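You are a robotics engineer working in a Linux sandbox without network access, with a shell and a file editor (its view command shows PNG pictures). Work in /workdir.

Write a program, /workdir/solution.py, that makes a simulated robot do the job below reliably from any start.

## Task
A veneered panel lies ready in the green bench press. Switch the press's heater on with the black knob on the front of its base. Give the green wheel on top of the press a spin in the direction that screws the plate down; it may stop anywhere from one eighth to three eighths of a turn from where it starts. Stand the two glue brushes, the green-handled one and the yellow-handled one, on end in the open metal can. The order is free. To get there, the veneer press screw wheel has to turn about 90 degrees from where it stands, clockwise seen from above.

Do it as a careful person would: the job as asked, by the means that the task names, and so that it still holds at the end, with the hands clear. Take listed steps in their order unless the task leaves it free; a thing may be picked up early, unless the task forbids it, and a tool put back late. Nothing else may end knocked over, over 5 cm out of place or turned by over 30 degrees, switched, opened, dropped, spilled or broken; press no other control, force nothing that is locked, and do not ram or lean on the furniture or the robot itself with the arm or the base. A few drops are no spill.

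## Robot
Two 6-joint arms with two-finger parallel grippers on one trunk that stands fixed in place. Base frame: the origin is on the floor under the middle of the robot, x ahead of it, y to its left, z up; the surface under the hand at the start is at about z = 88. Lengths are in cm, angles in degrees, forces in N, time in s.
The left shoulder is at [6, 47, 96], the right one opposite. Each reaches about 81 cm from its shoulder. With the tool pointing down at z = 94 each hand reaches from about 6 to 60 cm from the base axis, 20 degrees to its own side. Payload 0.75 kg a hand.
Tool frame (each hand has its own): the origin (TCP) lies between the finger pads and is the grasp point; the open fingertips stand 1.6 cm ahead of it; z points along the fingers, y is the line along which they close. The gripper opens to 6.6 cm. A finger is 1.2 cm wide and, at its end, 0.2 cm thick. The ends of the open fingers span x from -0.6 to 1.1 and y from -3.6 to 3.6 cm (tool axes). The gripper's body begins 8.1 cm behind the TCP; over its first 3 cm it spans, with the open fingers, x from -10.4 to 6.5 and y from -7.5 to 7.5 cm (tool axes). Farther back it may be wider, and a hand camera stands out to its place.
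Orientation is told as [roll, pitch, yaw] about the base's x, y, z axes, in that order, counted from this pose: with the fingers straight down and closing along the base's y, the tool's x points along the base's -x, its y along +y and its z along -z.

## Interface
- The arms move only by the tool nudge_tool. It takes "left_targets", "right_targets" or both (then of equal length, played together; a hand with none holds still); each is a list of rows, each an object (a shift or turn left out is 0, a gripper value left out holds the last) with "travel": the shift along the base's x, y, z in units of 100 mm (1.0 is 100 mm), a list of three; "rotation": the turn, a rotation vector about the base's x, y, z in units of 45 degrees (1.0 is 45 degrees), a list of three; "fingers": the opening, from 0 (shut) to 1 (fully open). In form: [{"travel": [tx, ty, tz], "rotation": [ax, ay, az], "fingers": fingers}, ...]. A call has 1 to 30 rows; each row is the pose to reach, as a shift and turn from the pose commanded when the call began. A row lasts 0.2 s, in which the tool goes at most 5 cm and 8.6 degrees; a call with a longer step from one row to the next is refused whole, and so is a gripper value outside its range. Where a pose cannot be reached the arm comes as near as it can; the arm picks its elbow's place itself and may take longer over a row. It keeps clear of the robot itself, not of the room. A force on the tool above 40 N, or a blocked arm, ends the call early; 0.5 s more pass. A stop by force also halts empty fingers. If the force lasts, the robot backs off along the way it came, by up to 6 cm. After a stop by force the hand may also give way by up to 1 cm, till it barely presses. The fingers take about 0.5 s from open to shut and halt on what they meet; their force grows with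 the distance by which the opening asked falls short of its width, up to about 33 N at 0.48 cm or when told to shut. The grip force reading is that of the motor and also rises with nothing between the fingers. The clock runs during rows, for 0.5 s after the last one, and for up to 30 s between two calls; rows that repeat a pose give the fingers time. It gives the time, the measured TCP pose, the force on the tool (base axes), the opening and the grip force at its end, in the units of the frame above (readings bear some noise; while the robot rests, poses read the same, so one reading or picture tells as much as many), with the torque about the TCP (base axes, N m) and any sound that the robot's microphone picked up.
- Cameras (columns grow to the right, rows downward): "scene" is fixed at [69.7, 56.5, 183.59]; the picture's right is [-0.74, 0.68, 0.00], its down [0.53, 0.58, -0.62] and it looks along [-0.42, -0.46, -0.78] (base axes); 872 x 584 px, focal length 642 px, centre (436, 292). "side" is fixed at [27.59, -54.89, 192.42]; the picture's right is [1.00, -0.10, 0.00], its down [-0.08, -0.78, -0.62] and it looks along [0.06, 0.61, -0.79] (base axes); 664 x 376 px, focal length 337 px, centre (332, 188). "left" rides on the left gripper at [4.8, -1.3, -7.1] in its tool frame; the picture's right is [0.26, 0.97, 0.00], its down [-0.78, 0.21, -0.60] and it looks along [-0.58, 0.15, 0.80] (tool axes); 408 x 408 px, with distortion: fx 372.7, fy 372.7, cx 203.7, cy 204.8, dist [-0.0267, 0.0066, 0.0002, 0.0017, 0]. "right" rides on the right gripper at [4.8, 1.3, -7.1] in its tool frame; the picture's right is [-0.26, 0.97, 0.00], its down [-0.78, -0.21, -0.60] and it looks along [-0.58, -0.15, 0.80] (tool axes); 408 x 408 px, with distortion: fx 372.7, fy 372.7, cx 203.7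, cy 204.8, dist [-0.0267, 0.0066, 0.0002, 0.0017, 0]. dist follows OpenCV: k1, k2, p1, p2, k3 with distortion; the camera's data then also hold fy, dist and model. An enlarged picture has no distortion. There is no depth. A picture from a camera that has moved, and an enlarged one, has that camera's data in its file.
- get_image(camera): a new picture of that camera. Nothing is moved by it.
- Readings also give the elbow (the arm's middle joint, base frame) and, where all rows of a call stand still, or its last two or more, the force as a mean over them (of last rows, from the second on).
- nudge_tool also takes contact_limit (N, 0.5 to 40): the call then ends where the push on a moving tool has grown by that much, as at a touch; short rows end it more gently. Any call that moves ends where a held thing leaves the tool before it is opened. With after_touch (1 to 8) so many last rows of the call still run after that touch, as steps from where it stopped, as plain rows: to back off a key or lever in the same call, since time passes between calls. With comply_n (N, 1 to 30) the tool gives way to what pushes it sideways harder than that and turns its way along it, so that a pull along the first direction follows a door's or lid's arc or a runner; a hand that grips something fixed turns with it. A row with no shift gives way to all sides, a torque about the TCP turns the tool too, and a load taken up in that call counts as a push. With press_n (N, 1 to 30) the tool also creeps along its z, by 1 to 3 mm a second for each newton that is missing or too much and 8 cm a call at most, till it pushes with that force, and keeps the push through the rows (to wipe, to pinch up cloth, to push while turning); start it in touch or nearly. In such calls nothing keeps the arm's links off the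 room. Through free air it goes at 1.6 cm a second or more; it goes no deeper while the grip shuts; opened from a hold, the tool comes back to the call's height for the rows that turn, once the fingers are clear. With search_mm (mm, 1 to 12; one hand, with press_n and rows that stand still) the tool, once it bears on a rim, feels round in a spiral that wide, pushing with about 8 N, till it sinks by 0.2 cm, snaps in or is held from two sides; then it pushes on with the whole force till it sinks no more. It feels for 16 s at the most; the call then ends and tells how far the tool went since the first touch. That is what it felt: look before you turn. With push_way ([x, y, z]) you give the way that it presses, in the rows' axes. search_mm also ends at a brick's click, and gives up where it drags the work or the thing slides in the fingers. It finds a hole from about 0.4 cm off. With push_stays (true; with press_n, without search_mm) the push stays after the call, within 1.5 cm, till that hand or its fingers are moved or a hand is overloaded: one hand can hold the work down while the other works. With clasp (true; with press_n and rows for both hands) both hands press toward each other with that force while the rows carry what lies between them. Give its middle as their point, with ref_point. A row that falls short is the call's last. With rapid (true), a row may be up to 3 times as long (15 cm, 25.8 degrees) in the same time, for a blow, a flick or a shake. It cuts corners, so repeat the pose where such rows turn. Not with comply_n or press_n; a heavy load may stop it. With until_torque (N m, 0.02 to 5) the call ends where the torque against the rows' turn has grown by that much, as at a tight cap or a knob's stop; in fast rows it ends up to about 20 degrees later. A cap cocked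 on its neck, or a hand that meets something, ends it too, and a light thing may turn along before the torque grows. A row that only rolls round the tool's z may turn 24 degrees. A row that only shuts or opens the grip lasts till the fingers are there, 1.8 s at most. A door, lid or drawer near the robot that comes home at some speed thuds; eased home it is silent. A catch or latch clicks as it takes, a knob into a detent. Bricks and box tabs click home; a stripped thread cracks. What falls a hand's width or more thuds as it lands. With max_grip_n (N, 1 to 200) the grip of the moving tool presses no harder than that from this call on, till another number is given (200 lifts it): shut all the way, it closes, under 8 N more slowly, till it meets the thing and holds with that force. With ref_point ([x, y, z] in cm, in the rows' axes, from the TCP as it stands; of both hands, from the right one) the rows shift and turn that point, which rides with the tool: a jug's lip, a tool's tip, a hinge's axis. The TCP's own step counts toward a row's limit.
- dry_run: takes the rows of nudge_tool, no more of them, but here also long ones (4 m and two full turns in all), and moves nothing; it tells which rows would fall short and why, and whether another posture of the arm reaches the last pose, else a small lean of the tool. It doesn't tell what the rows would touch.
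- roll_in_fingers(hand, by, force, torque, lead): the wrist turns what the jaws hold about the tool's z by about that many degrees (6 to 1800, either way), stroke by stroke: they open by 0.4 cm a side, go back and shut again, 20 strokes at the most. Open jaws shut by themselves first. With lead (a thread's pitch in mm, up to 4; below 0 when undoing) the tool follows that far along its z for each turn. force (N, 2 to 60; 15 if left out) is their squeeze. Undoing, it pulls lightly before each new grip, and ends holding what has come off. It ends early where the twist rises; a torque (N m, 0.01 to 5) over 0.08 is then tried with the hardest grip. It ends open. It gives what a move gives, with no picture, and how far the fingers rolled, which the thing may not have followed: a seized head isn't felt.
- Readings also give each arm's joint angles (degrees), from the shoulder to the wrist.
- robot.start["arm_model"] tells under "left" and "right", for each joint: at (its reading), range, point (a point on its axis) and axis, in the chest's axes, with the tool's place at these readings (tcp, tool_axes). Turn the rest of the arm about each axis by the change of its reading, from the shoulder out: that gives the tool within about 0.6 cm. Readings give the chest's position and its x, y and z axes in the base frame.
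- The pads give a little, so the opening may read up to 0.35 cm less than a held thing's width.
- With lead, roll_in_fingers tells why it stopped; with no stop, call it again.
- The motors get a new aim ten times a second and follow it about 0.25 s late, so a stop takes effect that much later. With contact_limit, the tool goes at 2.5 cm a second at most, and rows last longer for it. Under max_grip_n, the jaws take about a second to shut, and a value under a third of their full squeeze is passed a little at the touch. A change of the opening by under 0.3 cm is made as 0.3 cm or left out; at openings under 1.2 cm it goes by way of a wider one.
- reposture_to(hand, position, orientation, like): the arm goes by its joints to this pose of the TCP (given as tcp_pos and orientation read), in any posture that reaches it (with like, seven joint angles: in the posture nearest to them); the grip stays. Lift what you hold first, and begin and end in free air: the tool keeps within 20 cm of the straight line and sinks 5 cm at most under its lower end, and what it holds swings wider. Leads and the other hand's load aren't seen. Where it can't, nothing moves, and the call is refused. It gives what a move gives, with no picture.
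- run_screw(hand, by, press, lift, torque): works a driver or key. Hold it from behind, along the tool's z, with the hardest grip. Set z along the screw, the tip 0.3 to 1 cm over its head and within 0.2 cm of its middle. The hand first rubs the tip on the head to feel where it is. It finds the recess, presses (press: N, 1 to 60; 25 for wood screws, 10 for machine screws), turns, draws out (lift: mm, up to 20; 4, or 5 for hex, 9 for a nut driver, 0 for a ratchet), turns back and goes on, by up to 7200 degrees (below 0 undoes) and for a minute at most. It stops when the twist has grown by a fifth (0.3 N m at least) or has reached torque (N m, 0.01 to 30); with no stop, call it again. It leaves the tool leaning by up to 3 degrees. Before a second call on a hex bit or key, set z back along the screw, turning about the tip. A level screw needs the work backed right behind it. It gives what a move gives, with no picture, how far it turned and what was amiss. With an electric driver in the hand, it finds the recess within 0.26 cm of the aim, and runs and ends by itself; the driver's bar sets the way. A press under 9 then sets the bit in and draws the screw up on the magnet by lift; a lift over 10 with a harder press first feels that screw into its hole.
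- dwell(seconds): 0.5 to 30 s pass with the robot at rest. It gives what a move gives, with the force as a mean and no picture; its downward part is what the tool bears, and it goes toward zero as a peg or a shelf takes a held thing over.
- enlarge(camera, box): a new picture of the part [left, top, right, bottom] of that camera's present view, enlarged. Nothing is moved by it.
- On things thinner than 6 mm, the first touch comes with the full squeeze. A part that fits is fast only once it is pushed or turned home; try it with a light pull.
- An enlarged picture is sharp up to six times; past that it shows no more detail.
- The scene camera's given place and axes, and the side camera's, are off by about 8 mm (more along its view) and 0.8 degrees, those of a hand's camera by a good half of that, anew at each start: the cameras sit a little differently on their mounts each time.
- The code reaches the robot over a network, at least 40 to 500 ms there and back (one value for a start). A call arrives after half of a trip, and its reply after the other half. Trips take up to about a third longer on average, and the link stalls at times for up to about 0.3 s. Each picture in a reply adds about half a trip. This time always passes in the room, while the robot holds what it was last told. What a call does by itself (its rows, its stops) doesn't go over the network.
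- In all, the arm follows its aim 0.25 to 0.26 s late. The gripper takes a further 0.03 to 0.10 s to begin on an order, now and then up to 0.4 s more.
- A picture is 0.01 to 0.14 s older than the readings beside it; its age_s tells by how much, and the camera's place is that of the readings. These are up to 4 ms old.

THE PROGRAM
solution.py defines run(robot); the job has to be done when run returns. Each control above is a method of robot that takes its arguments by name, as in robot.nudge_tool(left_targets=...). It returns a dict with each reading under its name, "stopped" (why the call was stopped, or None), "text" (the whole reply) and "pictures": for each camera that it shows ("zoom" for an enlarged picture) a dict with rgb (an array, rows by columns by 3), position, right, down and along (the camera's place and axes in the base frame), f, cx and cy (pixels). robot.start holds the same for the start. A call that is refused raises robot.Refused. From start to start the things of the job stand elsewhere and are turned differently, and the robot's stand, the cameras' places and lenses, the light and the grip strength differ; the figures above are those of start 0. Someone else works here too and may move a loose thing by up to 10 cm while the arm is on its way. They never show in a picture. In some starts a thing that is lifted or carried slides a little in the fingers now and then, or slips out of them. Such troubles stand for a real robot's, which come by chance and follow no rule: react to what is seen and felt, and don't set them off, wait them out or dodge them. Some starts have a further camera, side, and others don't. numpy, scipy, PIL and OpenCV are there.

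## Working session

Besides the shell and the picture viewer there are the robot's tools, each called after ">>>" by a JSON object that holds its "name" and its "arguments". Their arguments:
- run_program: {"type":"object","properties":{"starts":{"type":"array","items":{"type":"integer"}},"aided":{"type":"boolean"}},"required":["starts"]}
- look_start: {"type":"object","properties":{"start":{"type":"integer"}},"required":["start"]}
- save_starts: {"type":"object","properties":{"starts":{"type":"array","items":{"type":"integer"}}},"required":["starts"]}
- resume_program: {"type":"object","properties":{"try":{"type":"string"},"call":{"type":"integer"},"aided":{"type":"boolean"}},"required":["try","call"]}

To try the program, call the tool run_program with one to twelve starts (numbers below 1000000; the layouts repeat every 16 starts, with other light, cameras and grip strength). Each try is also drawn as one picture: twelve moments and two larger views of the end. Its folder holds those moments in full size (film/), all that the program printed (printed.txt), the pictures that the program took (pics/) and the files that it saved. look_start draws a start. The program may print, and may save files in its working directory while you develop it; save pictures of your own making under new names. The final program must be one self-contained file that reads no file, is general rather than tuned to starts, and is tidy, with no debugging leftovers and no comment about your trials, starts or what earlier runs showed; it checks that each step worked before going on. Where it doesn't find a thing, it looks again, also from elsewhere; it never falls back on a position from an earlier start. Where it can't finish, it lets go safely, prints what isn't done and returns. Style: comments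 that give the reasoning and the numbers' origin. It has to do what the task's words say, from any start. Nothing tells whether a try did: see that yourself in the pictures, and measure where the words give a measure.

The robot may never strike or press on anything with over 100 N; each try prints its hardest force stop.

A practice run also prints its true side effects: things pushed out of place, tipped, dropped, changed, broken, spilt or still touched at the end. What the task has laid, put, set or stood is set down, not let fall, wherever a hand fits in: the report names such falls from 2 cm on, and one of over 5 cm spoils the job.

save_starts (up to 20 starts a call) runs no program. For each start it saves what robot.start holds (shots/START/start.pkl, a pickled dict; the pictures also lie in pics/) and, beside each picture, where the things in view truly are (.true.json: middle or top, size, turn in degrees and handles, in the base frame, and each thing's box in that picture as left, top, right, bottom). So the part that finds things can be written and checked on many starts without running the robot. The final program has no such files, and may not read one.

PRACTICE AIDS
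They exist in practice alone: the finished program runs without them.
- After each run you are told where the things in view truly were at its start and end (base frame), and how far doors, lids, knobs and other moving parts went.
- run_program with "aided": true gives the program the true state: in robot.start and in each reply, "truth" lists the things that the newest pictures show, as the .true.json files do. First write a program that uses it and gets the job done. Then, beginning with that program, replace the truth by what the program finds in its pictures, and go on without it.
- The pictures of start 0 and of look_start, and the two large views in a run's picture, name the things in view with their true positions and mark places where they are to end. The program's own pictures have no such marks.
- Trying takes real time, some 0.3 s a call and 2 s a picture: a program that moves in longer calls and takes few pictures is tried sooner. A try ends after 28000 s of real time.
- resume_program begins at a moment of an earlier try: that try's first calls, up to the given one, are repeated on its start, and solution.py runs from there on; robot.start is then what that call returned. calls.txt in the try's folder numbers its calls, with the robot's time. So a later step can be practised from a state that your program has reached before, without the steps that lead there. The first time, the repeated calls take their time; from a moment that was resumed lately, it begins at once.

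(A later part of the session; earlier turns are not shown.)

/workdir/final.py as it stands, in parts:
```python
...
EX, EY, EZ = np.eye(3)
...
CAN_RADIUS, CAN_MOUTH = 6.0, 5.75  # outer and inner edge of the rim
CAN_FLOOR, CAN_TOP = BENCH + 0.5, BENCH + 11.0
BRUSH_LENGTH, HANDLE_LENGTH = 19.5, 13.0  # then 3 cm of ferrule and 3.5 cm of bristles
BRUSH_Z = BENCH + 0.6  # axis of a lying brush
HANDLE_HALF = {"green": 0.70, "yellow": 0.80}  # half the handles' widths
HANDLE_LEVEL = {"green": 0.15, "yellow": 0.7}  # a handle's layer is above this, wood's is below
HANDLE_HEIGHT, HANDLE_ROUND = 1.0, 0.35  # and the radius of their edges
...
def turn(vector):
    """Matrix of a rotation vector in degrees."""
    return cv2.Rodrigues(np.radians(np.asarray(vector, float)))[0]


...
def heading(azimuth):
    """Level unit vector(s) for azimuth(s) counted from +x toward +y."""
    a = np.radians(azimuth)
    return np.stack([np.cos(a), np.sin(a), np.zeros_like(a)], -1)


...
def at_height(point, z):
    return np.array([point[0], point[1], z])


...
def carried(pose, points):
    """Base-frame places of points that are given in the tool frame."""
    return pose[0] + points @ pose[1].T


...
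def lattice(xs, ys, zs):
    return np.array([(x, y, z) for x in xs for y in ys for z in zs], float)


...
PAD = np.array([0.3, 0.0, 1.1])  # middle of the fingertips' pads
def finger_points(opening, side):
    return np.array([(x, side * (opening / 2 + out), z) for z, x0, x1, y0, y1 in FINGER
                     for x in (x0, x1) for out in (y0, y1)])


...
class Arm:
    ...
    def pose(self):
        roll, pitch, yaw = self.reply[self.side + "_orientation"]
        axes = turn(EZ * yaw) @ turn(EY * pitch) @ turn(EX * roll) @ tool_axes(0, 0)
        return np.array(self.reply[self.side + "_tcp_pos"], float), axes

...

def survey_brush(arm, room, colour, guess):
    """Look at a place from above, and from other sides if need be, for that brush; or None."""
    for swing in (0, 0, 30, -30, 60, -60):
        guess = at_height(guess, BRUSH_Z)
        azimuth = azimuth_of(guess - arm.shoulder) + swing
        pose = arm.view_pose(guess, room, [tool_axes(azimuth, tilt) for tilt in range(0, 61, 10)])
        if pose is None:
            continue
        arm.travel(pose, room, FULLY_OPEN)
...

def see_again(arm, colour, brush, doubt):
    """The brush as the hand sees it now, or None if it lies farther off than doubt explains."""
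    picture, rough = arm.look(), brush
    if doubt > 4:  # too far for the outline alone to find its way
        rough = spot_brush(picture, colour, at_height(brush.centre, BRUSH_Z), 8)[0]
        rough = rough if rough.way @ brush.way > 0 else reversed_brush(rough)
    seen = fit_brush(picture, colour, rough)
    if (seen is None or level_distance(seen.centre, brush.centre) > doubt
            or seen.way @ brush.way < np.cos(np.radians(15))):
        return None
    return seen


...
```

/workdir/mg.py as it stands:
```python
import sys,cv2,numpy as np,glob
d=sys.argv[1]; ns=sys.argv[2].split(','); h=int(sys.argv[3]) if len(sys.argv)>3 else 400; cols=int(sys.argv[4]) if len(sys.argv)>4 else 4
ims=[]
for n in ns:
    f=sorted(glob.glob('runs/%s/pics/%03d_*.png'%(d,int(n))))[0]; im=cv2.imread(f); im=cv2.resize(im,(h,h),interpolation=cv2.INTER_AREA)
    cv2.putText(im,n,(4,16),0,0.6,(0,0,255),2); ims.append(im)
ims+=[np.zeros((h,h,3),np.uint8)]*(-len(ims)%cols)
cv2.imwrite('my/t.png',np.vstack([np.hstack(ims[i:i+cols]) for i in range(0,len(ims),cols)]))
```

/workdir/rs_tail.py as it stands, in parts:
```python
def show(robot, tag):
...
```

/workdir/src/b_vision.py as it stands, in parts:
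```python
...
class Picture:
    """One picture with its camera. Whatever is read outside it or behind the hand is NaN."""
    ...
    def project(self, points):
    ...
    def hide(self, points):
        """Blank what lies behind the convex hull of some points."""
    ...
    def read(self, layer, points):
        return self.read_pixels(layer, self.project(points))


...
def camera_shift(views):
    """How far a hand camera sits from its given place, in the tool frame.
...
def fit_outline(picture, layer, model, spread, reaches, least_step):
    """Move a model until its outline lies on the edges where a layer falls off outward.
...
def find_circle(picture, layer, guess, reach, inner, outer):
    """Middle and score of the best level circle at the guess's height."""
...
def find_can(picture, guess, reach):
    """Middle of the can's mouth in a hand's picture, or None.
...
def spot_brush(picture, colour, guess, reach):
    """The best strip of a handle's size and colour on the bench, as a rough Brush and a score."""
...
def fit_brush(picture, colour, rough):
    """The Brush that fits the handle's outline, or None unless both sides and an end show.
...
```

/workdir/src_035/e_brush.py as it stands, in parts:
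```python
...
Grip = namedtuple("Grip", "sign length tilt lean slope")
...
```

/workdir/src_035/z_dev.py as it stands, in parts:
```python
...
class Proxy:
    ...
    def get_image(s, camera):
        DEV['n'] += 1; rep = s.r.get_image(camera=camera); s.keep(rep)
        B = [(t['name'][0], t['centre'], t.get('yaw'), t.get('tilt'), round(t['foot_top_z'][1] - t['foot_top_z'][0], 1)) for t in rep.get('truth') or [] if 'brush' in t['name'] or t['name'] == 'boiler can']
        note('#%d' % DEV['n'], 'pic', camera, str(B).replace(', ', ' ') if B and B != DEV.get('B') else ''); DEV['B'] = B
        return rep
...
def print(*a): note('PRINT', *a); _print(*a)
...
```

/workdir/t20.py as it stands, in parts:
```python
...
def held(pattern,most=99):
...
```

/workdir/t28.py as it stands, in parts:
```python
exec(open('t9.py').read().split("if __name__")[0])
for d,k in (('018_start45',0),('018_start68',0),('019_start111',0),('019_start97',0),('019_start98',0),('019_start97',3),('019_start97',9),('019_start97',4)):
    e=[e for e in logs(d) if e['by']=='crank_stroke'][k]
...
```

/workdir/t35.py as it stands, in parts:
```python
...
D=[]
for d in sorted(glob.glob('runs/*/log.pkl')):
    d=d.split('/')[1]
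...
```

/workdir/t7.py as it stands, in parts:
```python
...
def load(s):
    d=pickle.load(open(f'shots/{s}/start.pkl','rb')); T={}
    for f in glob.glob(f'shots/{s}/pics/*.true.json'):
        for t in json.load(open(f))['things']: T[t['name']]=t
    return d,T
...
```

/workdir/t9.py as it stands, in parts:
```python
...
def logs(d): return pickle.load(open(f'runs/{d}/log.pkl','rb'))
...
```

```bash
cd /workdir; cat > t36.py <<'E'
exec(open('t9.py').read().split("if __name__")[0])
exec(open('src/d_job.py').read()); exec(open('src/e_brush.py').read())
import glob,json
def ld(f):
    d=json.load(open(f[:-4]+'.json')); d['rgb']=cv2.imread(f)[:,:,::-1].copy(); return d
def pose_of(d):
    # tool pose from the right camera's given mount
    M=np.array([[-0.26,0.97,0],[-0.78,-0.21,-0.60],[-0.58,-0.15,0.80]]); u,_,v=np.linalg.svd(M); M=u@v
    A=np.array([d['right'],d['down'],d['along']]).T@M; u,_,v=np.linalg.svd(A); A=u@v
    return np.array(d['position'])-A@[4.8,1.3,-7.1],A
def run_shift(run):
    d=ld('runs/%s/pics/000_right.png'%run); return camera_shift([(Picture(d),pose_of(d))])
def mask_of(picture,points):
    px=picture.project(points); m=np.zeros((408,408),np.uint8); px=px[~np.isnan(px[:,0])]
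    if len(px)>2: cv2.fillConvexPoly(m,cv2.convexHull(px.round().astype(np.int32)),1)
    return m>0
def scores(picture,pose,colour,grip,miss=0.3,slides=(0,)):
    weights=np.where(picture.layers[colour]>HANDLE_LEVEL[colour],1.0,-miss)
    tilts=np.arange(-40.0,125.0,1.5); S=np.zeros((len(tilts),len(slides)))
    for i,t in enumerate(tilts):
      for j,sl in enumerate(slides):
        butt=grip.length+sl-BRUSH_LENGTH*(grip.sign>0)
        def part(a,b,half,thick): return mask_of(picture,carried(pose,PAD-lattice(butt+grip.sign*np.array([a,b]),(-half,half),(-thick,thick))@turn(EY*t).T))
        m=part(0,HANDLE_LENGTH,HANDLE_HALF[colour],0.45)
        if grip.sign<0: m&=~part(HANDLE_LENGTH,BRUSH_LENGTH,0.85,0.55)
        S[i,j]=weights[m].sum()
    return tilts,S
if __name__=='__main__':
  D=pickle.load(open('my/held.pkl','rb'))
  sh=run_shift('035_start163')
  for n in (90,92,98,111,113,120,209,211,217):
    d=ld('runs/035_start163/pics/%03d_right.png'%n); D.append(dict(run='163',n=n,colour='green',sign=-1,length=14.5,tilt0=30,prior=30,old=30,data=d,pose=pose_of(d),shift=sh,w=1.5,truth=None))
  def one(x):
    p=Picture(x['data'],x['pose'][1]@x['shift']); t=x['truth']; tt=np.nan
    if t:
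        w=heading(t['yaw'])*np.cos(np.radians(t['tilt']))+EZ*np.sin(np.radians(t['tilt'])); w=-w*np.sign(w[2]); l=w@x['pose'][1]; tt=np.degrees(np.arctan2(l[2],-l[0]))
    T,S=scores(p,x['pose'],x['colour'],Grip(x['sign'],x['length'],x['prior'],0,0),0.3,(-1,-0.5,0,0.5,1))
    i,j=np.unravel_index(S.argmax(),S.shape); s=S.max(1)
    return x['run'],x['n'],x['colour'][0],x['sign'],x['tilt0'],x['old'],round(tt),T[i],j-2,round(S.max()),round(s[abs(T-T[i])>25].max()),T[S[:,2].argmax()]
  from multiprocessing import Pool
  def safe(x):
    try: return one(x)
    except ValueError: 
        x=dict(x,truth=dict(yaw=0,tilt=90)); return one(x)
  with Pool() as P: R=P.map(safe,D)
  last=None
  for r in R:
    if r[0]=='017_start12' and r[1]>60 and r[1]%5: continue
    print(*r)
E
time python3 t36.py | sed 's/_start/\//' | column -c 200
```

```text
bash: column: command not found

real	0m11.530s
user	0m20.438s
sys	0m0.268s
```

```bash
cd /workdir; python3 t36.py | sed 's/_start/\//; s/\.0 / /g' | paste - - - | expand -t 58
```

```text
017/1 24 g -1 20 16.5 59 15.5 -1 5954 4229 17.0           017/1 69 y 1 20 18.5 16 17 -1 21493 19191 11.0            017/10 23 g 1 30 61.5 34 32 2 14626 10661 27.5
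017/10 102 g -1 30 30 43 32 1 1832 88 32.0                017/10 104 g -1 30 30 30 32 1 1799 21 32.0                017/10 108 g -1 30 30 29 30.5 1 1696 -52 30.5
017/10 143 y -1 30 30 46 32 -2 2914 896 32.0              017/10 145 y -1 30 30 31 32 -2 3008 903 32.0              017/10 150 y -1 30 30 30 32 -2 2987 918 33.5
017/12 23 g 1 20 17.5 16 20 1 18094 15444 17.0            017/12 755 y 1 20 12.5 17 33.5 -2 15891 13998 32.0        017/7 24 g -1 30 28.5 44 27.5 0 3444 1690 27.5
017/7 67 y 1 20 20.5 21 21.5 1 18804 16461 20.0           018/45 77 g 1 30 32.5 32 32 1 16376 12643 32.0            018/45 120 y 1 20 24.5 21 20 -2 18788 15542 21.5
018/46 71 g -1 30 34.5 39 35 2 1459 0 33.5                018/46 111 y 1 20 26.5 22 23 -2 19090 15073 24.5          018/67 60 g -1 30 33.5 36 32 1 1773 104 32.0
018/67 105 y -1 20 22.5 50 21.5 -2 4930 2826 23.0         018/68 60 g 1 10 6.5 4 9.5 2 19570 16994 6.5              018/68 100 y 1 20 25.5 19 23 -2 18238 15381 24.5
018/72 71 g 1 30 36.5 36 36.5 1 13470 9118 38.0           018/74 60 g 1 20 15.5 16 15.5 0 16307 14340 15.5          018/74 101 y -1 30 31.5 41 30.5 -2 3200 1510 32.0
018/75 70 g -1 20 8.5 180 57.5 2 -4 -646 57.5             018/75 136 g -1 20 17.5 60 17 0 4455 2937 17.0            018/75 178 y 1 20 26.5 21 15.5 -2 19966 16443 17.0
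018/76 59 g 1 20 17.5 16 14 0 19011 15408 14.0            018/76 99 y 1 20 25.5 19 12.5 -2 19099 15158 12.5         019/101 61 g -1 30 30.5 41 35 1 2241 309 32.0
019/101 105 y 1 20 28.5 27 23 -2 18097 14342 23.0         019/102 62 g -1 30 31.5 44 32 0 2000 644 32.0             019/102 104 y 1 20 20 20 18.5 -2 17321 13862 20.0
019/102 106 y 1 20 20 21 18.5 -2 17429 14470 20.0         019/102 111 y 1 20 20 20 17 -2 17350 13928 18.5           019/103 64 g -1 30 29.5 43 30.5 0 2995 1134 30.5
019/103 109 y 1 20 20 22 21.5 -1 18441 15404 23.0         019/103 111 y 1 20 20 21 21.5 -2 17939 15500 21.5         019/103 116 y 1 20 20 19 20 -1 18199 15486 23.0
019/105 62 g 1 20 20 24 21.5 1 18346 14536 21.5           019/105 64 g 1 20 20 19 21.5 0 17714 14791 21.5           019/105 69 g 1 20 20 18 21.5 1 18268 14576 21.5
019/105 120 y 1 20 20 23 17 -2 19194 15126 20.0           019/105 122 y 1 20 20 19 20 -2 18963 15285 18.5           019/105 127 y 1 20 20 20 17 -2 19058 14938 23.0
019/110 62 g -1 30 29.5 43 30.5 1 2546 155 30.5           019/110 108 y 1 20 20 20 12.5 -2 21030 17256 12.5         019/110 110 y 1 20 20 20 20 -2 20695 18263 18.5
019/110 115 y 1 20 20 20 18.5 -2 20762 18073 14.0         019/111 159 g 1 20 20 22 27.5 1 14575 10808 23.0          019/111 161 g 1 20 20 20 23 -2 14004 11010 20.0
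019/111 166 g 1 20 20 20 26 1 14111 10217 24.5            019/111 201 y -1 20 20 50 29 -2 1465 -103 30.5            019/111 203 y -1 20 20 21 30.5 -2 1436 -109 32.0
019/111 208 y -1 20 20 20 26 -2 1386 -29 29.0             019/96 61 g -1 30 33.5 37 35 2 1943 245 33.5              019/96 139 y -1 20 21.5 51 20 -2 5073 3203 21.5
019/97 104 g -1 30 27.5 48 26 -1 4283 2467 26.0           019/97 151 y 1 20 20 18 18.5 -1 19706 16357 18.5          019/97 153 y 1 20 20 19 18.5 -1 19744 16577 18.5
019/97 157 y 1 20 20 19 17 -2 19837 16571 18.5            019/98 61 g 1 30 39.5 37 39.5 1 8932 7339 41.0            019/98 116 y 1 10 10 10 11 -2 19220 17401 14.0
019/98 118 y 1 10 10 9 9.5 -2 19303 17266 14.0            019/98 122 y 1 10 10 11 12.5 0 19853 18253 12.5           019/98 125 y 1 10 10 8 11 0 19004 17342 11.0
019/98 127 y 1 10 10 7 8 -2 20008 17804 12.5              019/98 129 y 1 10 10 9 14 1 19998 18521 12.5              019/98 133 y 1 10 10 10 12.5 1 19857 18219 11.0
019/99 80 g -1 30 30 41 29 0 830 -74 29.0                 019/99 82 g -1 30 30 31 29 0 908 -70 29.0                 019/99 87 g -1 30 30 30 29 0 957 -76 29.0
019/99 124 y -1 20 22.5 49 23 -2 3434 1917 24.5           020/103 96 g -1 20 19.5 53 20 0 4462 2674 20.0            020/103 141 y 1 20 20 21 18.5 -2 17931 15295 21.5
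020/103 143 y 1 20 20 20 20 -2 17716 15502 21.5           020/103 149 y 1 20 20 20 20 -2 17645 15511 21.5           020/111 92 g 1 30 30 31 35 2 10420 6922 33.5
020/111 94 g 1 30 30 30 35 2 10161 6911 33.5              020/111 99 g 1 30 30 30 35 2 10323 6508 35.0              020/111 160 y -1 20 20 51 26 -2 1478 -16 27.5
020/111 162 y -1 20 20 20 26 -2 1442 -24 27.5             020/111 167 y -1 20 20 20 26 -2 1520 -29 27.5             020/116 63 g 1 10 10 4 5 -1 20954 17575 6.5
020/116 65 g 1 10 10 5 6.5 0 21199 17705 6.5              020/116 71 g 1 10 10 5 6.5 0 21012 17802 6.5              020/116 106 y 1 20 20 19 21.5 -1 19707 17103 20.0
020/116 108 y 1 20 20 20 20 -2 19560 16931 23.0           020/116 113 y 1 20 20 20 18.5 -2 19763 16591 21.5         020/120 64 g -1 10 6.5 61 5 0 6576 5257 5.0
020/120 111 y 1 20 20 23 20 -2 18785 14800 20.0           020/120 113 y 1 20 20 20 21.5 -2 18622 15371 18.5         020/120 119 y 1 20 20 20 21.5 -2 18470 15614 20.0
020/122 62 g 1 20 20 16 11 -2 17594 15143 15.5            020/122 64 g 1 20 20 18 17 0 17516 15787 17.0             020/122 70 g 1 20 20 18 12.5 -1 17634 15413 15.5
020/122 105 y -1 30 32.5 46 32 -2 3772 1955 32.0          020/124 62 g 1 20 20 17 17 -2 20296 15433 17.0            020/124 64 g 1 20 20 18 15.5 -2 20063 16112 15.5
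020/124 69 g 1 20 20 18 17 -1 20390 15470 17.0            020/124 104 y 1 20 20 20 18.5 -2 19072 14136 20.0         020/124 106 y 1 20 20 20 14 -2 18800 14059 15.5
020/124 111 y 1 20 20 20 17 -2 19082 14463 18.5           020/97 92 g -1 20 18.5 54 15.5 1 4794 3264 17.0           020/97 139 y 1 20 20 12 18.5 0 19576 16016 18.5
020/97 141 y 1 20 20 14 18.5 -1 19165 15806 18.5          020/97 145 y 1 20 20 16 20 1 18188 15597 21.5             020/98 63 g 1 20 20 20 21.5 1 17685 15807 18.5
020/98 65 g 1 20 20 20 18.5 -1 17004 15133 20.0           020/98 70 g 1 20 20 20 17 -1 18264 15915 20.0             020/98 106 y 1 20 20 19 21.5 0 19380 17870 21.5
020/98 108 y 1 20 20 19 20 -2 19342 17508 21.5            020/98 114 y 1 20 20 20 20 -2 18861 17258 21.5            025/128 80 g 1 10 10 12 9.5 0 15022 12680 9.5
025/128 82 g 1 10 10 10 11 0 15245 12839 11.0             025/128 88 g 1 10 10 10 9.5 0 15201 12864 9.5             025/128 126 y -1 30 29.5 41 29 -1 3019 1153 29.0
025/129 117 g -1 20 15.5 56 15.5 1 4566 2548 15.5         025/129 163 y 1 20 20 11 18.5 0 22114 16629 18.5          025/129 165 y 1 20 20 14 18.5 0 21644 16346 18.5
025/129 170 y 1 20 20 18 20 0 21745 16546 20.0            025/130 89 g 1 30 30 29 30.5 2 14280 12010 29.0           025/130 91 g 1 30 30 29 26 -2 14082 11480 27.5
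025/130 96 g 1 30 30 29 26 -1 14122 11531 26.0            025/130 131 y 1 20 27.5 22 23 -2 16238 13212 24.5         025/132 66 g 1 10 10 4 5 1 20231 17924 3.5
025/132 68 g 1 10 10 4 5 1 19962 17796 3.5                025/132 74 g 1 10 10 5 3.5 0 20347 17834 3.5              025/132 108 y 1 20 20 19 20 -2 18532 16256 26.0
025/132 110 y 1 20 27.5 20 24.5 -2 17733 16399 21.5       025/132 112 y 1 20 20 19 21.5 -2 18569 16436 24.5         025/132 114 y 1 20 27.5 21 18.5 -2 17436 15624 26.0
025/132 116 y 1 20 20 18 23 -2 18708 16574 24.5           025/132 118 y 1 20 27.5 21 20 -2 17746 15915 23.0         025/132 120 y 1 20 20 19 23 -2 18693 16640 24.5
025/132 122 y 1 20 27.5 21 20 -2 17977 16095 24.5         025/132 124 y 1 20 20 19 23 -2 18461 16618 23.0           025/132 126 y 1 20 27.5 21 23 -2 16641 15465 21.5
025/132 128 y 1 20 20 18 21.5 -2 18639 16426 24.5         025/132 130 y 1 20 27.5 21 23 -2 17776 16347 21.5         025/132 132 y 1 20 20 19 23 -2 18715 16532 26.0
025/132 134 y 1 20 27.5 20 21.5 -2 17779 16204 24.5       025/132 170 y 1 20 20 19 18.5 -2 18592 16413 23.0         025/132 172 y 1 20 20 20 21.5 -2 18154 16366 23.0
025/132 177 y 1 20 20 20 21.5 -2 18818 16886 24.5         025/133 62 g -1 30 30.5 42 30.5 2 1843 68 30.5            025/133 108 y 1 20 20 23 21.5 -2 20452 15336 23.0
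025/133 110 y 1 20 20 19 18.5 -2 20164 15250 20.0         025/133 116 y 1 20 20 19 18.5 -2 20202 15810 20.0         025/135 69 g -1 20 25.5 48 24.5 0 2844 935 24.5
025/135 115 y 1 20 20 21 17 -2 19100 14828 18.5           025/135 117 y 1 20 20 20 17 -2 18747 14934 15.5           025/135 123 y 1 20 20 20 15.5 -2 18648 14736 18.5
033/135 122 g -1 20 19.5 53 20 0 3380 1544 20.0           033/135 169 y 1 20 20 20 17 -2 19105 15305 17.0           033/135 171 y 1 20 20 20 15.5 -2 18795 14954 14.0
033/135 176 y 1 20 20 20 18.5 -2 18870 15326 15.5         033/143 110 g 1 20 20 20 21.5 2 18899 15430 21.5          033/143 112 g 1 20 20 21 23 1 19633 16010 20.0
033/143 117 g 1 20 20 20 21.5 2 18726 15590 20.0          033/143 153 y -1 20 27.5 47 27.5 -2 4360 2440 27.5        033/150 79 g -1 30 36.5 38 36.5 0 1716 177 36.5
033/150 133 y 1 20 20 24 20 -2 17476 14503 23.0           033/150 135 y 1 20 20 19 21.5 2 18011 15682 23.0          033/150 141 y 1 20 20 19 21.5 -2 18420 15387 23.0
034/131 63 g -1 30 28.5 40 29 1 2660 556 29.0             034/131 121 y -1 20 22.5 50 21.5 -2 5320 3023 23.0        034/136 65 g -1 10 10.5 55 8 0 4958 3723 8.0
034/136 112 y 1 20 20 21 20 -2 16519 13552 20.0           034/136 114 y 1 20 20 21 18.5 -2 16195 13222 24.5         034/136 120 y 1 20 20 20 20 -2 16168 13217 23.0
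034/145 63 g -1 20 15.5 56 15.5 0 4685 2800 15.5          034/145 113 y 1 20 20 15 17 -2 17044 13326 18.5           034/145 115 y 1 20 20 18 15.5 -2 16449 12871 18.5
034/145 119 y 1 20 20 19 18.5 -2 16504 13036 21.5         163 90 g -1 30 30 36 86 2 742 -45 86.0                    163 92 g -1 30 30 30 83 2 456 -61 83.0
163 98 g -1 30 30 30 81.5 2 315 -103 83.0                 163 111 g -1 30 30 33 92 2 1300 557 92.0                  163 113 g -1 30 30 31 92 2 1310 555 92.0
163 120 g -1 30 30 30 92 2 1274 598 92.0                  163 209 g -1 30 30 33 89 2 1144 218 89.0                  163 211 g -1 30 30 31 89 2 1130 197 89.0
163 217 g -1 30 30 30 87.5 2 975 115 89.0                                                                           
```

```bash
cd /workdir; cat > t37.py <<'E'
exec(open('t36.py').read().split("if __name__=='__main__':\n  D=")[0])
D=pickle.load(open('my/held.pkl','rb'))
want=[('017_start12',755),('018_start75',70),('019_start111',203),('020_start111',162),('018_start76',99),('019_start110',115),('017_start10',23),('025_start132',112)]
for x in D:
    if (x['run'],x['n']) in want:
        p=Picture(x['data'],x['pose'][1]@x['shift']); im=np.array(x['data']['rgb'])[:,:,::-1].copy(); im=(255*(im/255)**0.7).astype(np.uint8)
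        grip=Grip(x['sign'],x['length'],x['prior'],0,0); butt=grip.length-BRUSH_LENGTH*(grip.sign>0); t=x['tilt0']
        def part(a,b,half,thick): return mask_of(p,carried(x['pose'],PAD-lattice(butt+grip.sign*np.array([a,b]),(-half,half),(-thick,thick))@turn(EY*t).T))
        for m,c in ((part(0,13,HANDLE_HALF[x['colour']],0.45),(255,0,255)),(part(13,19.5,0.85,0.55),(255,255,0)),(p.layers[x['colour']]>HANDLE_LEVEL[x['colour']],(0,0,255))):
            cv2.drawContours(im,cv2.findContours(m.astype(np.uint8),cv2.RETR_LIST,cv2.CHAIN_APPROX_NONE)[0],-1,c,1)
        cv2.putText(im,'%s %d'%(x['run'],x['n']),(200,400),0,0.5,(255,255,255),1); DRAW.append(im)
show(4,360)
E
python3 t37.py
```

```text
(no output)
```

View /workdir/my/t.png

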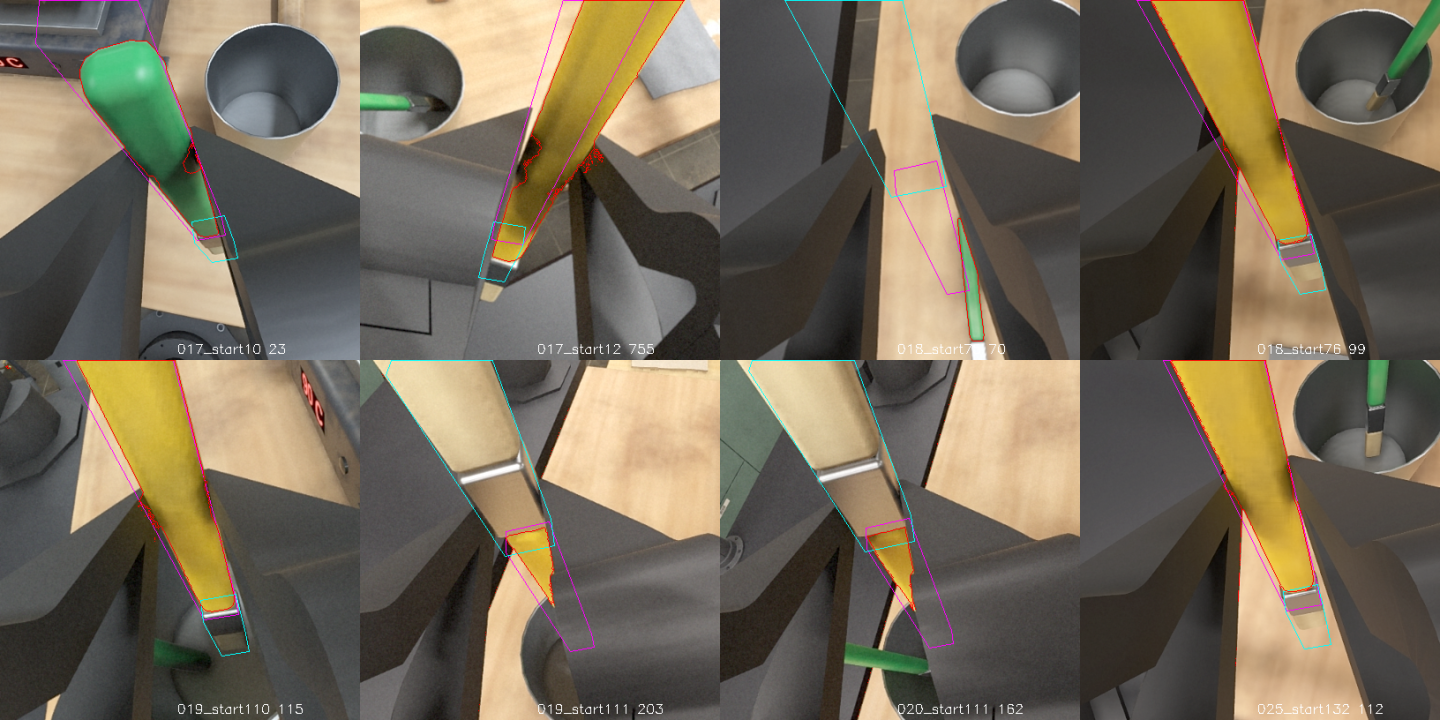

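```bash
cd /workdir; cat src/[a-y]_*.py > solution.py; cat >> solution.py <<'E'

def run(robot):
    for k in range(3):
        r = robot.get_image(camera='right'); print(np.array(r['pictures']['right']['rgb']).mean((0, 1)))
    for box in ([180, 20, 330, 220], [220, 100, 280, 200], [0, 0, 408, 408]):
        r = robot.enlarge(camera='right', box=box); p = r['pictures']['zoom']; print(p['rgb'].shape, np.array(p['rgb']).mean((0, 1)))
    print(r['text'])
E
```

```text
(no output)
```

>>> {"name": "resume_program", "arguments": {"try": "035_start160", "call": 113, "aided": true}}

```text
start 160: the program ran to its end; ended at 199 s after 6 calls; force stops 0; side effects: none; picture: runs/036_start160/film.png
truly, at the start (base frame, cm): veneer press heater switch middle [46.8, 36.0, 91.6], turned to -0.0 degrees (shut 0.0, open 90.0); veneer press screw wheel middle [62.7, 23.0, 122.3], turned to 0.0 degrees (shut 0.0, open 1800.0); glue brush middle [33.9, -11.6, 88.6], turned 105.0 degrees; boiler can middle [45.0, -8.0, 93.5], turned 0.0 degrees; hide glue brush middle [35.7, -27.2, 88.6], turned 7.0 degrees; glue rag middle [35.3, -44.7, 88.3], its own corners [[26.9, -52.5, 88.4], [42.6, -53.0, 88.3], [43.4, -37.3, 88.3], [27.7, -36.8, 88.4]], 100% lying open; brad tacker trigger middle [60.8, -67.0, 104.3], slid to -0.0 (shut 0.0, open 0.4); veneer press platen middle [63.0, 23.0, 103.2], slid to 0.0 (shut 0.0, open 4.0); brad tacker safety nose middle [57.6, -67.0, 89.1], slid to -0.0 (shut 0.0, open 0.4); tack cloth middle [36.2, 73.3, 80.3], its own corners [[28.6, 63.9, 80.4], [45.2, 65.7, 80.4], [43.6, 82.3, 80.3], [27.0, 80.5, 80.4]], 100% lying open
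truly, at the end (base frame, cm): veneer press heater switch middle [46.8, 36.0, 91.6], turned to 90.0 degrees (shut 0.0, open 90.0); veneer press screw wheel middle [63.0, 23.3, 122.3], turned to 85.9 degrees (shut 0.0, open 1800.0); glue brush middle [40.4, -8.1, 98.0], turned -4.0 degrees; boiler can middle [44.7, -7.9, 93.5], turned 2.0 degrees; hide glue brush middle [35.7, -27.2, 88.6], turned 7.0 degrees; glue rag middle [35.3, -44.7, 88.3], its own corners [[26.9, -52.5, 88.4], [42.6, -53.0, 88.3], [43.4, -37.3, 88.3], [27.7, -36.8, 88.4]], 100% lying open; veneer press platen middle [63.0, 23.0, 103.0], slid to 0.19 (shut 0.0, open 4.0)
truly, parts that move: veneer press heater switch turns from 0 (shut) to 90 (open) degrees: -0 at the start, -0 to 90 on the way, 90 at the end; veneer press screw wheel turns from 0 (shut) to 1800 (open) degrees: 0 at the start, 0 to 85.9 on the way, 85.9 at the end; brad tacker trigger slides from 0 (shut) to 4 (open) mm: -0 at the start, -0 to -0 on the way, -0 at the end; veneer press platen slides from 0 (shut) to 40 (open) mm: 0 at the start, 0 to 1.9 on the way, 1.9 at the end; brad tacker safety nose slides from 0 (shut) to 4 (open) mm: -0 at the start, -0 to -0 on the way, -0 at the end; knob drawer slides from 0 (shut) to 306 (open) mm: 0 at the start, 0 to 0 on the way, 0 at the end; glide drawer slides from 0 (shut) to 306 (open) mm: 0 at the start, 0 to 0 on the way, 0 at the end
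[193.57548179 173.03620603 127.62525831]
[194.1651348  174.15457997 128.58762255]
[201.06477677 187.60211818 142.6121744 ]
(408, 408, 3) [230.32362553 193.80061755 127.81939639]
(408, 408, 3) [244.28783401 211.93288038 132.62769728]
(408, 408, 3) [193.32961481 173.16745362 125.95158112]
0.98 times; it has an f, cx and cy of its own
```

```bash
cd /workdir; ls runs/036_start160/pics | tail -14; python3 - <<'E'
import cv2,glob,numpy as np
fs=sorted(glob.glob('runs/036_start160/pics/*.png'))[-6:]
ims=[cv2.resize(cv2.imread(f),(240,240),interpolation=cv2.INTER_AREA) for f in fs]; cv2.imwrite('my/t.png',np.hstack(ims)); print(fs)
E
```

```text
141_right.json
141_right.png
142_right.json
142_right.png
143_right.json
143_right.png
144_right.json
144_right.png
145_zoom.json
145_zoom.png
146_zoom.json
146_zoom.png
147_zoom.json
147_zoom.png
['runs/036_start160/pics/142_right.png', 'runs/036_start160/pics/143_right.png', 'runs/036_start160/pics/144_right.png', 'runs/036_start160/pics/145_zoom.png', 'runs/036_start160/pics/146_zoom.png', 'runs/036_start160/pics/147_zoom.png']
```

View /workdir/my/t.png

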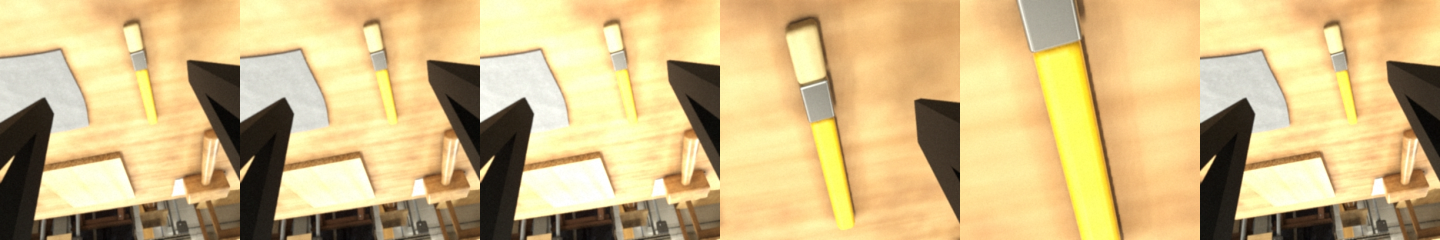

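```bash
cd /workdir; cat runs/036_start160/pics/145_zoom.json; echo; sed -n 1,28p src/d_job.py; python3 - <<'E'
exec(open('t36.py').read().split("if __name__=='__main__':\n  D=")[0])
for a in (241,263,337):
    P={'scene':Picture(ld('runs/035_start163/pics/%03d_scene.png'%a)),'side':Picture(ld('runs/035_start163/pics/%03d_side.png'%(a+1)))}
    print([find_circle(p,"dark",np.array([48.0,-5.0,CAN_TOP]),36,CAN_MOUTH-0.5,CAN_MOUTH+0.2) for p in P.values()])
sh=run_shift('035_start163')
for n in (239,244,277,279,281,286,289,291,293,295,308,310,312):
    d=ld('runs/035_start163/pics/%03d_right.png'%n); pose=pose_of(d); p=Picture(d,pose[1]@sh)
    for s in (1,-1): p.hide(carried(pose,finger_points(6.6,s)))
    print(n,pose[0],pose[1][:,2],find_can(p,np.array([42,-21,99.]),12))
E
python3 mg.py 035_start163 279,281,286,289,291,293,295,308,310,312,317,319 240 6
```

```text
{"position": [13.75, -30.18, 110.77], "right": [0.1429, 0.9868, 0.075], "down": [0.5516, -0.1423, 0.8219], "along": [0.8218, -0.076, -0.5647], "f": 754.6, "cx": 99.6, "cy": 377.1, "age_s": 0.028}
# -------------------------------------------------------------------------- the whole bench

def fixed_pictures(robot):
    return {name: Picture(robot.get_image(camera=name)["pictures"][name])
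            for name in ("scene", "side") if name in robot.start["pictures"]}


def overviews(arm, room):
    """Pictures by camera: the fixed ones, these with the arm out of their way, then the hand's."""
    yield fixed_pictures(arm.robot)
    arm.travel(arm.home, room, FULLY_OPEN)
    yield fixed_pictures(arm.robot)
    for azimuth, tilt in ((35, 85), (10, 80), (55, 65)):
        # Over everything on the bench, and aside: straight ahead, the last joint is past its range.
        place = arm.shoulder + 34 * heading(arm.mirror * (azimuth - 25)) + 44 * EZ
        arm.travel((place, overhand_axes(arm.mirror * azimuth, tilt)), room, FULLY_OPEN)
        yield {arm.side: arm.look()}


def agreed(findings, least_score):
    """Mean of the best-scoring place and of those that agree with it, or None."""
    best, best_score = max(findings, key=lambda entry: entry[1])
    if best_score < least_score:
        return None
    return np.mean([place for place, score in findings
                    if score >= least_score and level_distance(place, best) < 7], 0)


[(array([ 38.73, -20.12,  99.  ]), np.float64(0.992315928141276)), (array([ 41.93, -21.72,  99.  ]), np.float64(0.922596295674642))]
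[(array([ 38.73, -20.12,  99.  ]), np.float64(0.9910199642181396)), (array([ 41.93, -21.72,  99.  ]), np.float64(0.9235846201578776))]
[(array([ 38.73, -20.12,  99.  ]), np.float64(0.9912862777709961)), (array([ 41.93, -21.72,  99.  ]), np.float64(0.9222993850708008))]
239 [ 28.23 -30.16 114.48] [ 0.01  0.02 -1.  ] [ 42.36 -23.09  98.15]
244 [ 28.75 -30.41 113.57] [-0.   -0.01 -1.  ] [ 42.32 -23.    98.17]
277 [ 23.88  -7.96 110.72] [ 0.08  0.15 -0.99] None
279 [ 39.06 -18.97 110.9 ] [ 0.15  0.1  -0.98] [ 42.3  -22.63  98.99]
281 [ 47.83 -35.56 110.71] [ 0.17  0.03 -0.99] None
286 [ 32.94 -30.56 113.47] [ 0. -0. -1.] [ 42.21 -22.86  98.01]
289 [ 50.55 -36.94 102.38] [ 0.07  0.47 -0.88] [ 40.86 -20.97  97.53]
291 [ 49.06 -31.6   94.95] [ 0.12  0.49 -0.87] None
293 [ 48.68 -28.43  90.33] [ 0.1   0.49 -0.87] None
295 [ 48.76 -28.49  90.24] [ 0.1   0.49 -0.87] None
308 [ 32.43 -31.75 114.73] [-0.06 -0.03 -1.  ] [ 42.27 -22.91  97.81]
310 [ 31.86 -40.37 102.11] [ 0.27  0.37 -0.89] None
312 [ 38.14 -32.97  92.54] [ 0.28  0.38 -0.88] None
```

View /workdir/my/t.png

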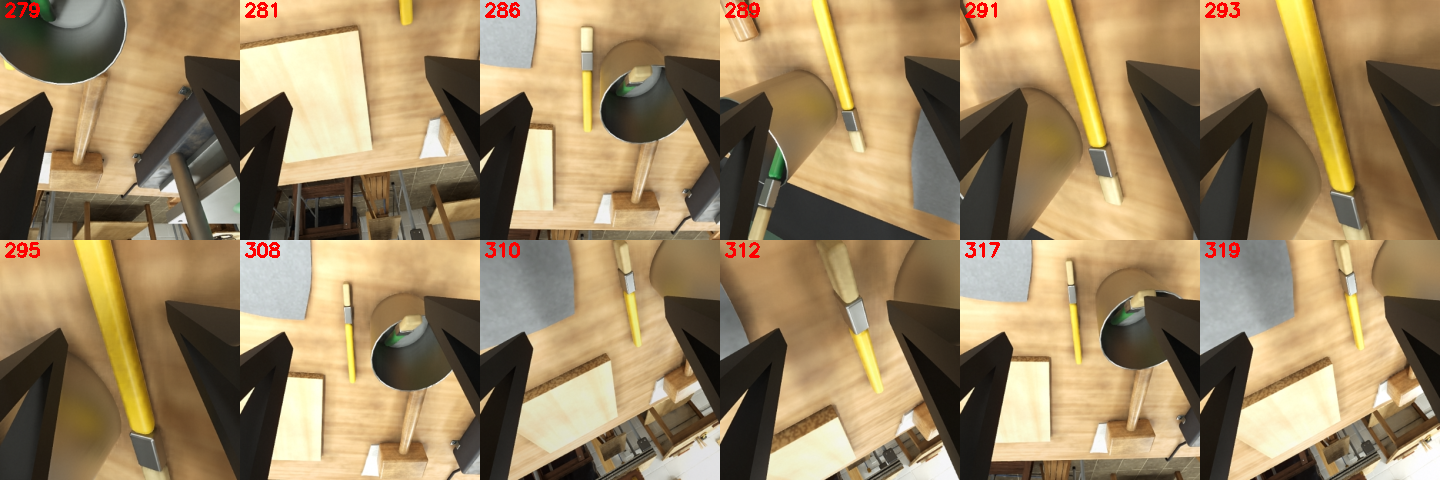

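```bash
cd /workdir; grep -h "plan_grip -> Grip" runs/0{17,18,19,20,25,33,34}*/trace.txt | grep -o "lean=-\?[0-9]*" | sort | uniq -c; grep -H -A45 -E "plan_grip -> Grip.*lean=-?2" runs/0{17,18,19,20,25,33,34}*/trace.txt | grep -E "plan_grip|PRINT|set_fingers.*w (0|1)\." | cut -c1-150; cat > t38.py <<'E'
exec(open('t36.py').read().split("if __name__=='__main__':\n  D=")[0])
sh=run_shift('035_start163')
for n in (286,308,310,312,317,319,321):
    d=ld('runs/035_start163/pics/%03d_right.png'%n); pose=pose_of(d); p=Picture(d,pose[1]@sh)
    for s in (1,-1): p.hide(carried(pose,finger_points(6.6 if n not in(312,321) else 5,s)))
    r=spot_brush(p,'yellow',np.array([45,-30,BRUSH_Z]),8)[0]
    for half,H in ((0.8,1.0),(0.5,1.6)):
        HANDLE_HALF['yellow']=half; HANDLE_HEIGHT=H
        b=fit_brush(p,'yellow',r); x,f=fit_outline.last
        print(n,half,b and b.centre,x[3:],np.nansum(f[:32]),np.nansum(f[32:38]),np.nansum(f[38:]))
E
python3 t38.py
```

```text
     14 lean=-10
      1 lean=-20
      1 lean=-28
     90 lean=0
      8 lean=10
      4 lean=20
runs/017_start12/trace.txt:  plan_grip -> Grip(sign=1, length=14.5, tilt=20, lean=-28, slope=(0.8595254494944288))
runs/017_start12/trace.txt-#731 set_fingers l t1368 n3 p [ 24.95 -18.09 85.23] F [-4 19 3] w 0.60 q [ 79 58 43 -23 52 100] 
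runs/017_start12/trace.txt-PRINT Trouble in standing the yellow brush in the can: the fingers missed it
runs/017_start12/trace.txt:  plan_grip -> Grip(sign=1, length=14.5, tilt=20, lean=-20, slope=(0.8595254494944288))
runs/017_start12/trace.txt-#751 set_fingers l t1405 n3 p [ 25.  -15.89 88.34] F [-4 19 4] w 1.40 q [ 79 56 38 -21 65 94] 
runs/019_start98/trace.txt:  plan_grip -> Grip(sign=1, length=16.5, tilt=30, lean=20, slope=(1.1035540501027943))
runs/019_start98/trace.txt-#58 set_fingers r t97 n3 p [ 41.38 -12.4  90.45] F [-2 -5 5] w 1.48 q [ 55 20 102 -43 42 116] 
runs/020_start98/trace.txt:  plan_grip -> Grip(sign=1, length=14.5, tilt=20, lean=20, slope=(0.8595254494944288))
runs/020_start98/trace.txt-#60 set_fingers r t102 n3 p [ 43.81 -13.72 90.54] F [-7 -7 2] w 1.48 q [ 47 19 99 -23 39 93] 
runs/025_start128/trace.txt:  plan_grip -> Grip(sign=1, length=16.5, tilt=10, lean=20, slope=(0.0))
runs/025_start128/trace.txt-#77 set_fingers r t110 n3 p [34.99 -1.5 89.88] F [ -5 -11  2] w 1.50 q [ 66 38 67 -24 72 151] 
runs/025_start130/trace.txt:  plan_grip -> Grip(sign=1, length=14.5, tilt=20, lean=20, slope=(0.8595254494944288))
runs/025_start130/trace.txt-#60 set_fingers r t95 n3 p [ 43.14 -13.53 90.54] F [-4 -4 4] w 1.51 q [ 48 19 100 -24 38 94] 
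runs/025_start130/trace.txt-#62 set_fingers r t99 n3 p [ 40.79 -16.77 100.51] F [-2 -1 -1] w 0.00 q [ 47  6 96 -17 56 85] 
runs/025_start130/trace.txt-PRINT Trouble in standing the green brush in the can: stopped in row 9 (right hand): the held thing left the tool; the com
runs/025_start130/trace.txt-  plan_grip -> Grip(sign=1, length=14.5, tilt=30, lean=0, slope=(1.1035540501027943))
286 0.8 [ 45.37 -30.48  88.52] [-0.43  1.84  0.02] 32.0 6.0 6.0
286 0.5 [ 43.99 -30.53  91.14] [-0.27  8.8   0.15] 31.0 6.0 6.0
308 0.8 [ 46.69 -31.82  86.79] [-1.23 -2.13 -0.07] 32.0 6.0 6.0
308 0.5 [ 45.41 -31.83  89.26] [-1.81  4.86  0.08] 32.0 6.0 6.0
310 0.8 [ 53.96 -26.66  84.47] [-0.17 -2.04 -0.04] 32.0 4.0 1.0
310 0.5 None [ 0.64 -3.2   0.01] 32.0 0.0 0.0
312 0.8 [ 48.51 -27.53  85.53] [ 1.07  0.74 -0.03] 32.0 0.0 6.0
312 0.5 [ 45.16 -28.99  88.13] [1.99 4.64 0.04] 32.0 2.0 6.0
317 0.8 [ 46.7  -31.7   86.49] [-1.44 -2.37 -0.08] 32.0 6.0 6.0
317 0.5 [ 45.43 -31.8   88.99] [-1.76  4.79  0.08] 32.0 6.0 6.0
319 0.8 [ 54.01 -26.62  84.61] [ 0.03 -1.78 -0.04] 32.0 5.0 2.0
319 0.5 None [ 2.88 -8.78  0.02] 32.0 1.0 1.0
321 0.8 [ 48.51 -27.55  85.5 ] [ 1.06  0.79 -0.03] 32.0 0.0 6.0
321 0.5 [ 45.21 -29.    88.15] [1.95 4.62 0.04] 32.0 1.0 6.0
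```

```bash
cd /workdir; cat > t39.py <<'E'
exec(open('t36.py').read().split("if __name__=='__main__':\n  D=")[0])
import re
D=[]
for d in sorted(glob.glob('runs/*/log.pkl')):
    d=d.split('/')[1]
    if d<'017' or d=='017_start12': continue
    L=logs(d); T=open('runs/'+d+'/trace.txt').read()
    for e in L:
        if e['by'] not in('survey_brush','see_again'): continue
        i=T.index('\n#%d '%e['n']); seg=T[i+1:]; seg=seg[:seg.index('\n#')] if '\n#' in seg else seg
        m=re.findall(r'fit_brush (\w+) -> (.*?)\|',seg)
        if not m: continue
        colour=m[0][0]; v=[float(a) for a in re.findall(r'-?\d+\.\d*(?:e-?\d+)?',m[0][1])]
        t=e['truth'][{'green':'glue brush','yellow':'hide glue brush'}[colour]]
        D.append(dict(run=d,n=e['n'],by=e['by'],colour=colour,old=v,data=e['data'],pose=e['pose'],shift=e['shift'],w=e['w'],load=e['load'],truth=t))
pickle.dump(D,open('my/lying.pkl','wb')); print(len(D))
def one(x):
    if x['by']!='survey_brush': return
    p=pic(x); c=np.array(x['truth']['centre']); r=spot_brush(p,x['colour'],at_height(c,BRUSH_Z),20)[0]; o=[]
    global HANDLE_HEIGHT
    keep=dict(HANDLE_HALF)
    for half,H in ((keep[x['colour']],1.0),(keep[x['colour']]-0.25,1.5)):
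        HANDLE_HALF[x['colour']]=half; HANDLE_HEIGHT=H
        b=fit_brush(p,x['colour'],r); xx,f=fit_outline.last; o+=[b.centre[2] if b else np.nan,xx[5]]
    HANDLE_HALF.update(keep); HANDLE_HEIGHT=1.0
    return x['run'],x['n'],x['colour'],x['truth']['tilt'],o
from multiprocessing import Pool
with Pool() as P: R=[r for r in P.map(one,D) if r]
for c in ('green','yellow'):
    A=np.array([r[4] for r in R if r[2]==c]); print(c,len(A),np.nanmean(A,0),np.nanstd(A,0),np.nanmin(A,0),np.nanmax(A,0))
for r in R:
    if abs(r[3])>20 or r[4][1]<-0.03 or np.isnan(r[4][0]): print(r[:4],np.array(r[4]))
Z=np.array([x['old'][2] for x in D if x['by']=='see_again' and len(x['old'])>2]); print(np.percentile(Z,[0,1,5,50,95,99,100]))
E
python3 t39.py
```

```text
520
green 58 [89.01  0.02 90.6   0.12] [0.81 0.01 1.65 0.03] [87.64 -0.02 87.71  0.05] [90.85  0.05 94.76  0.18]
yellow 51 [88.72  0.01 90.58  0.1 ] [1.   0.02 1.15 0.06] [83.03 -0.07 88.26 -0.08] [90.37  0.05 92.57  0.15]
('020_start120', 92, 'yellow', 0) [83.03 -0.07   nan -0.06]
[86.86 87.63 87.91 88.93 90.37 90.9  91.16]
```

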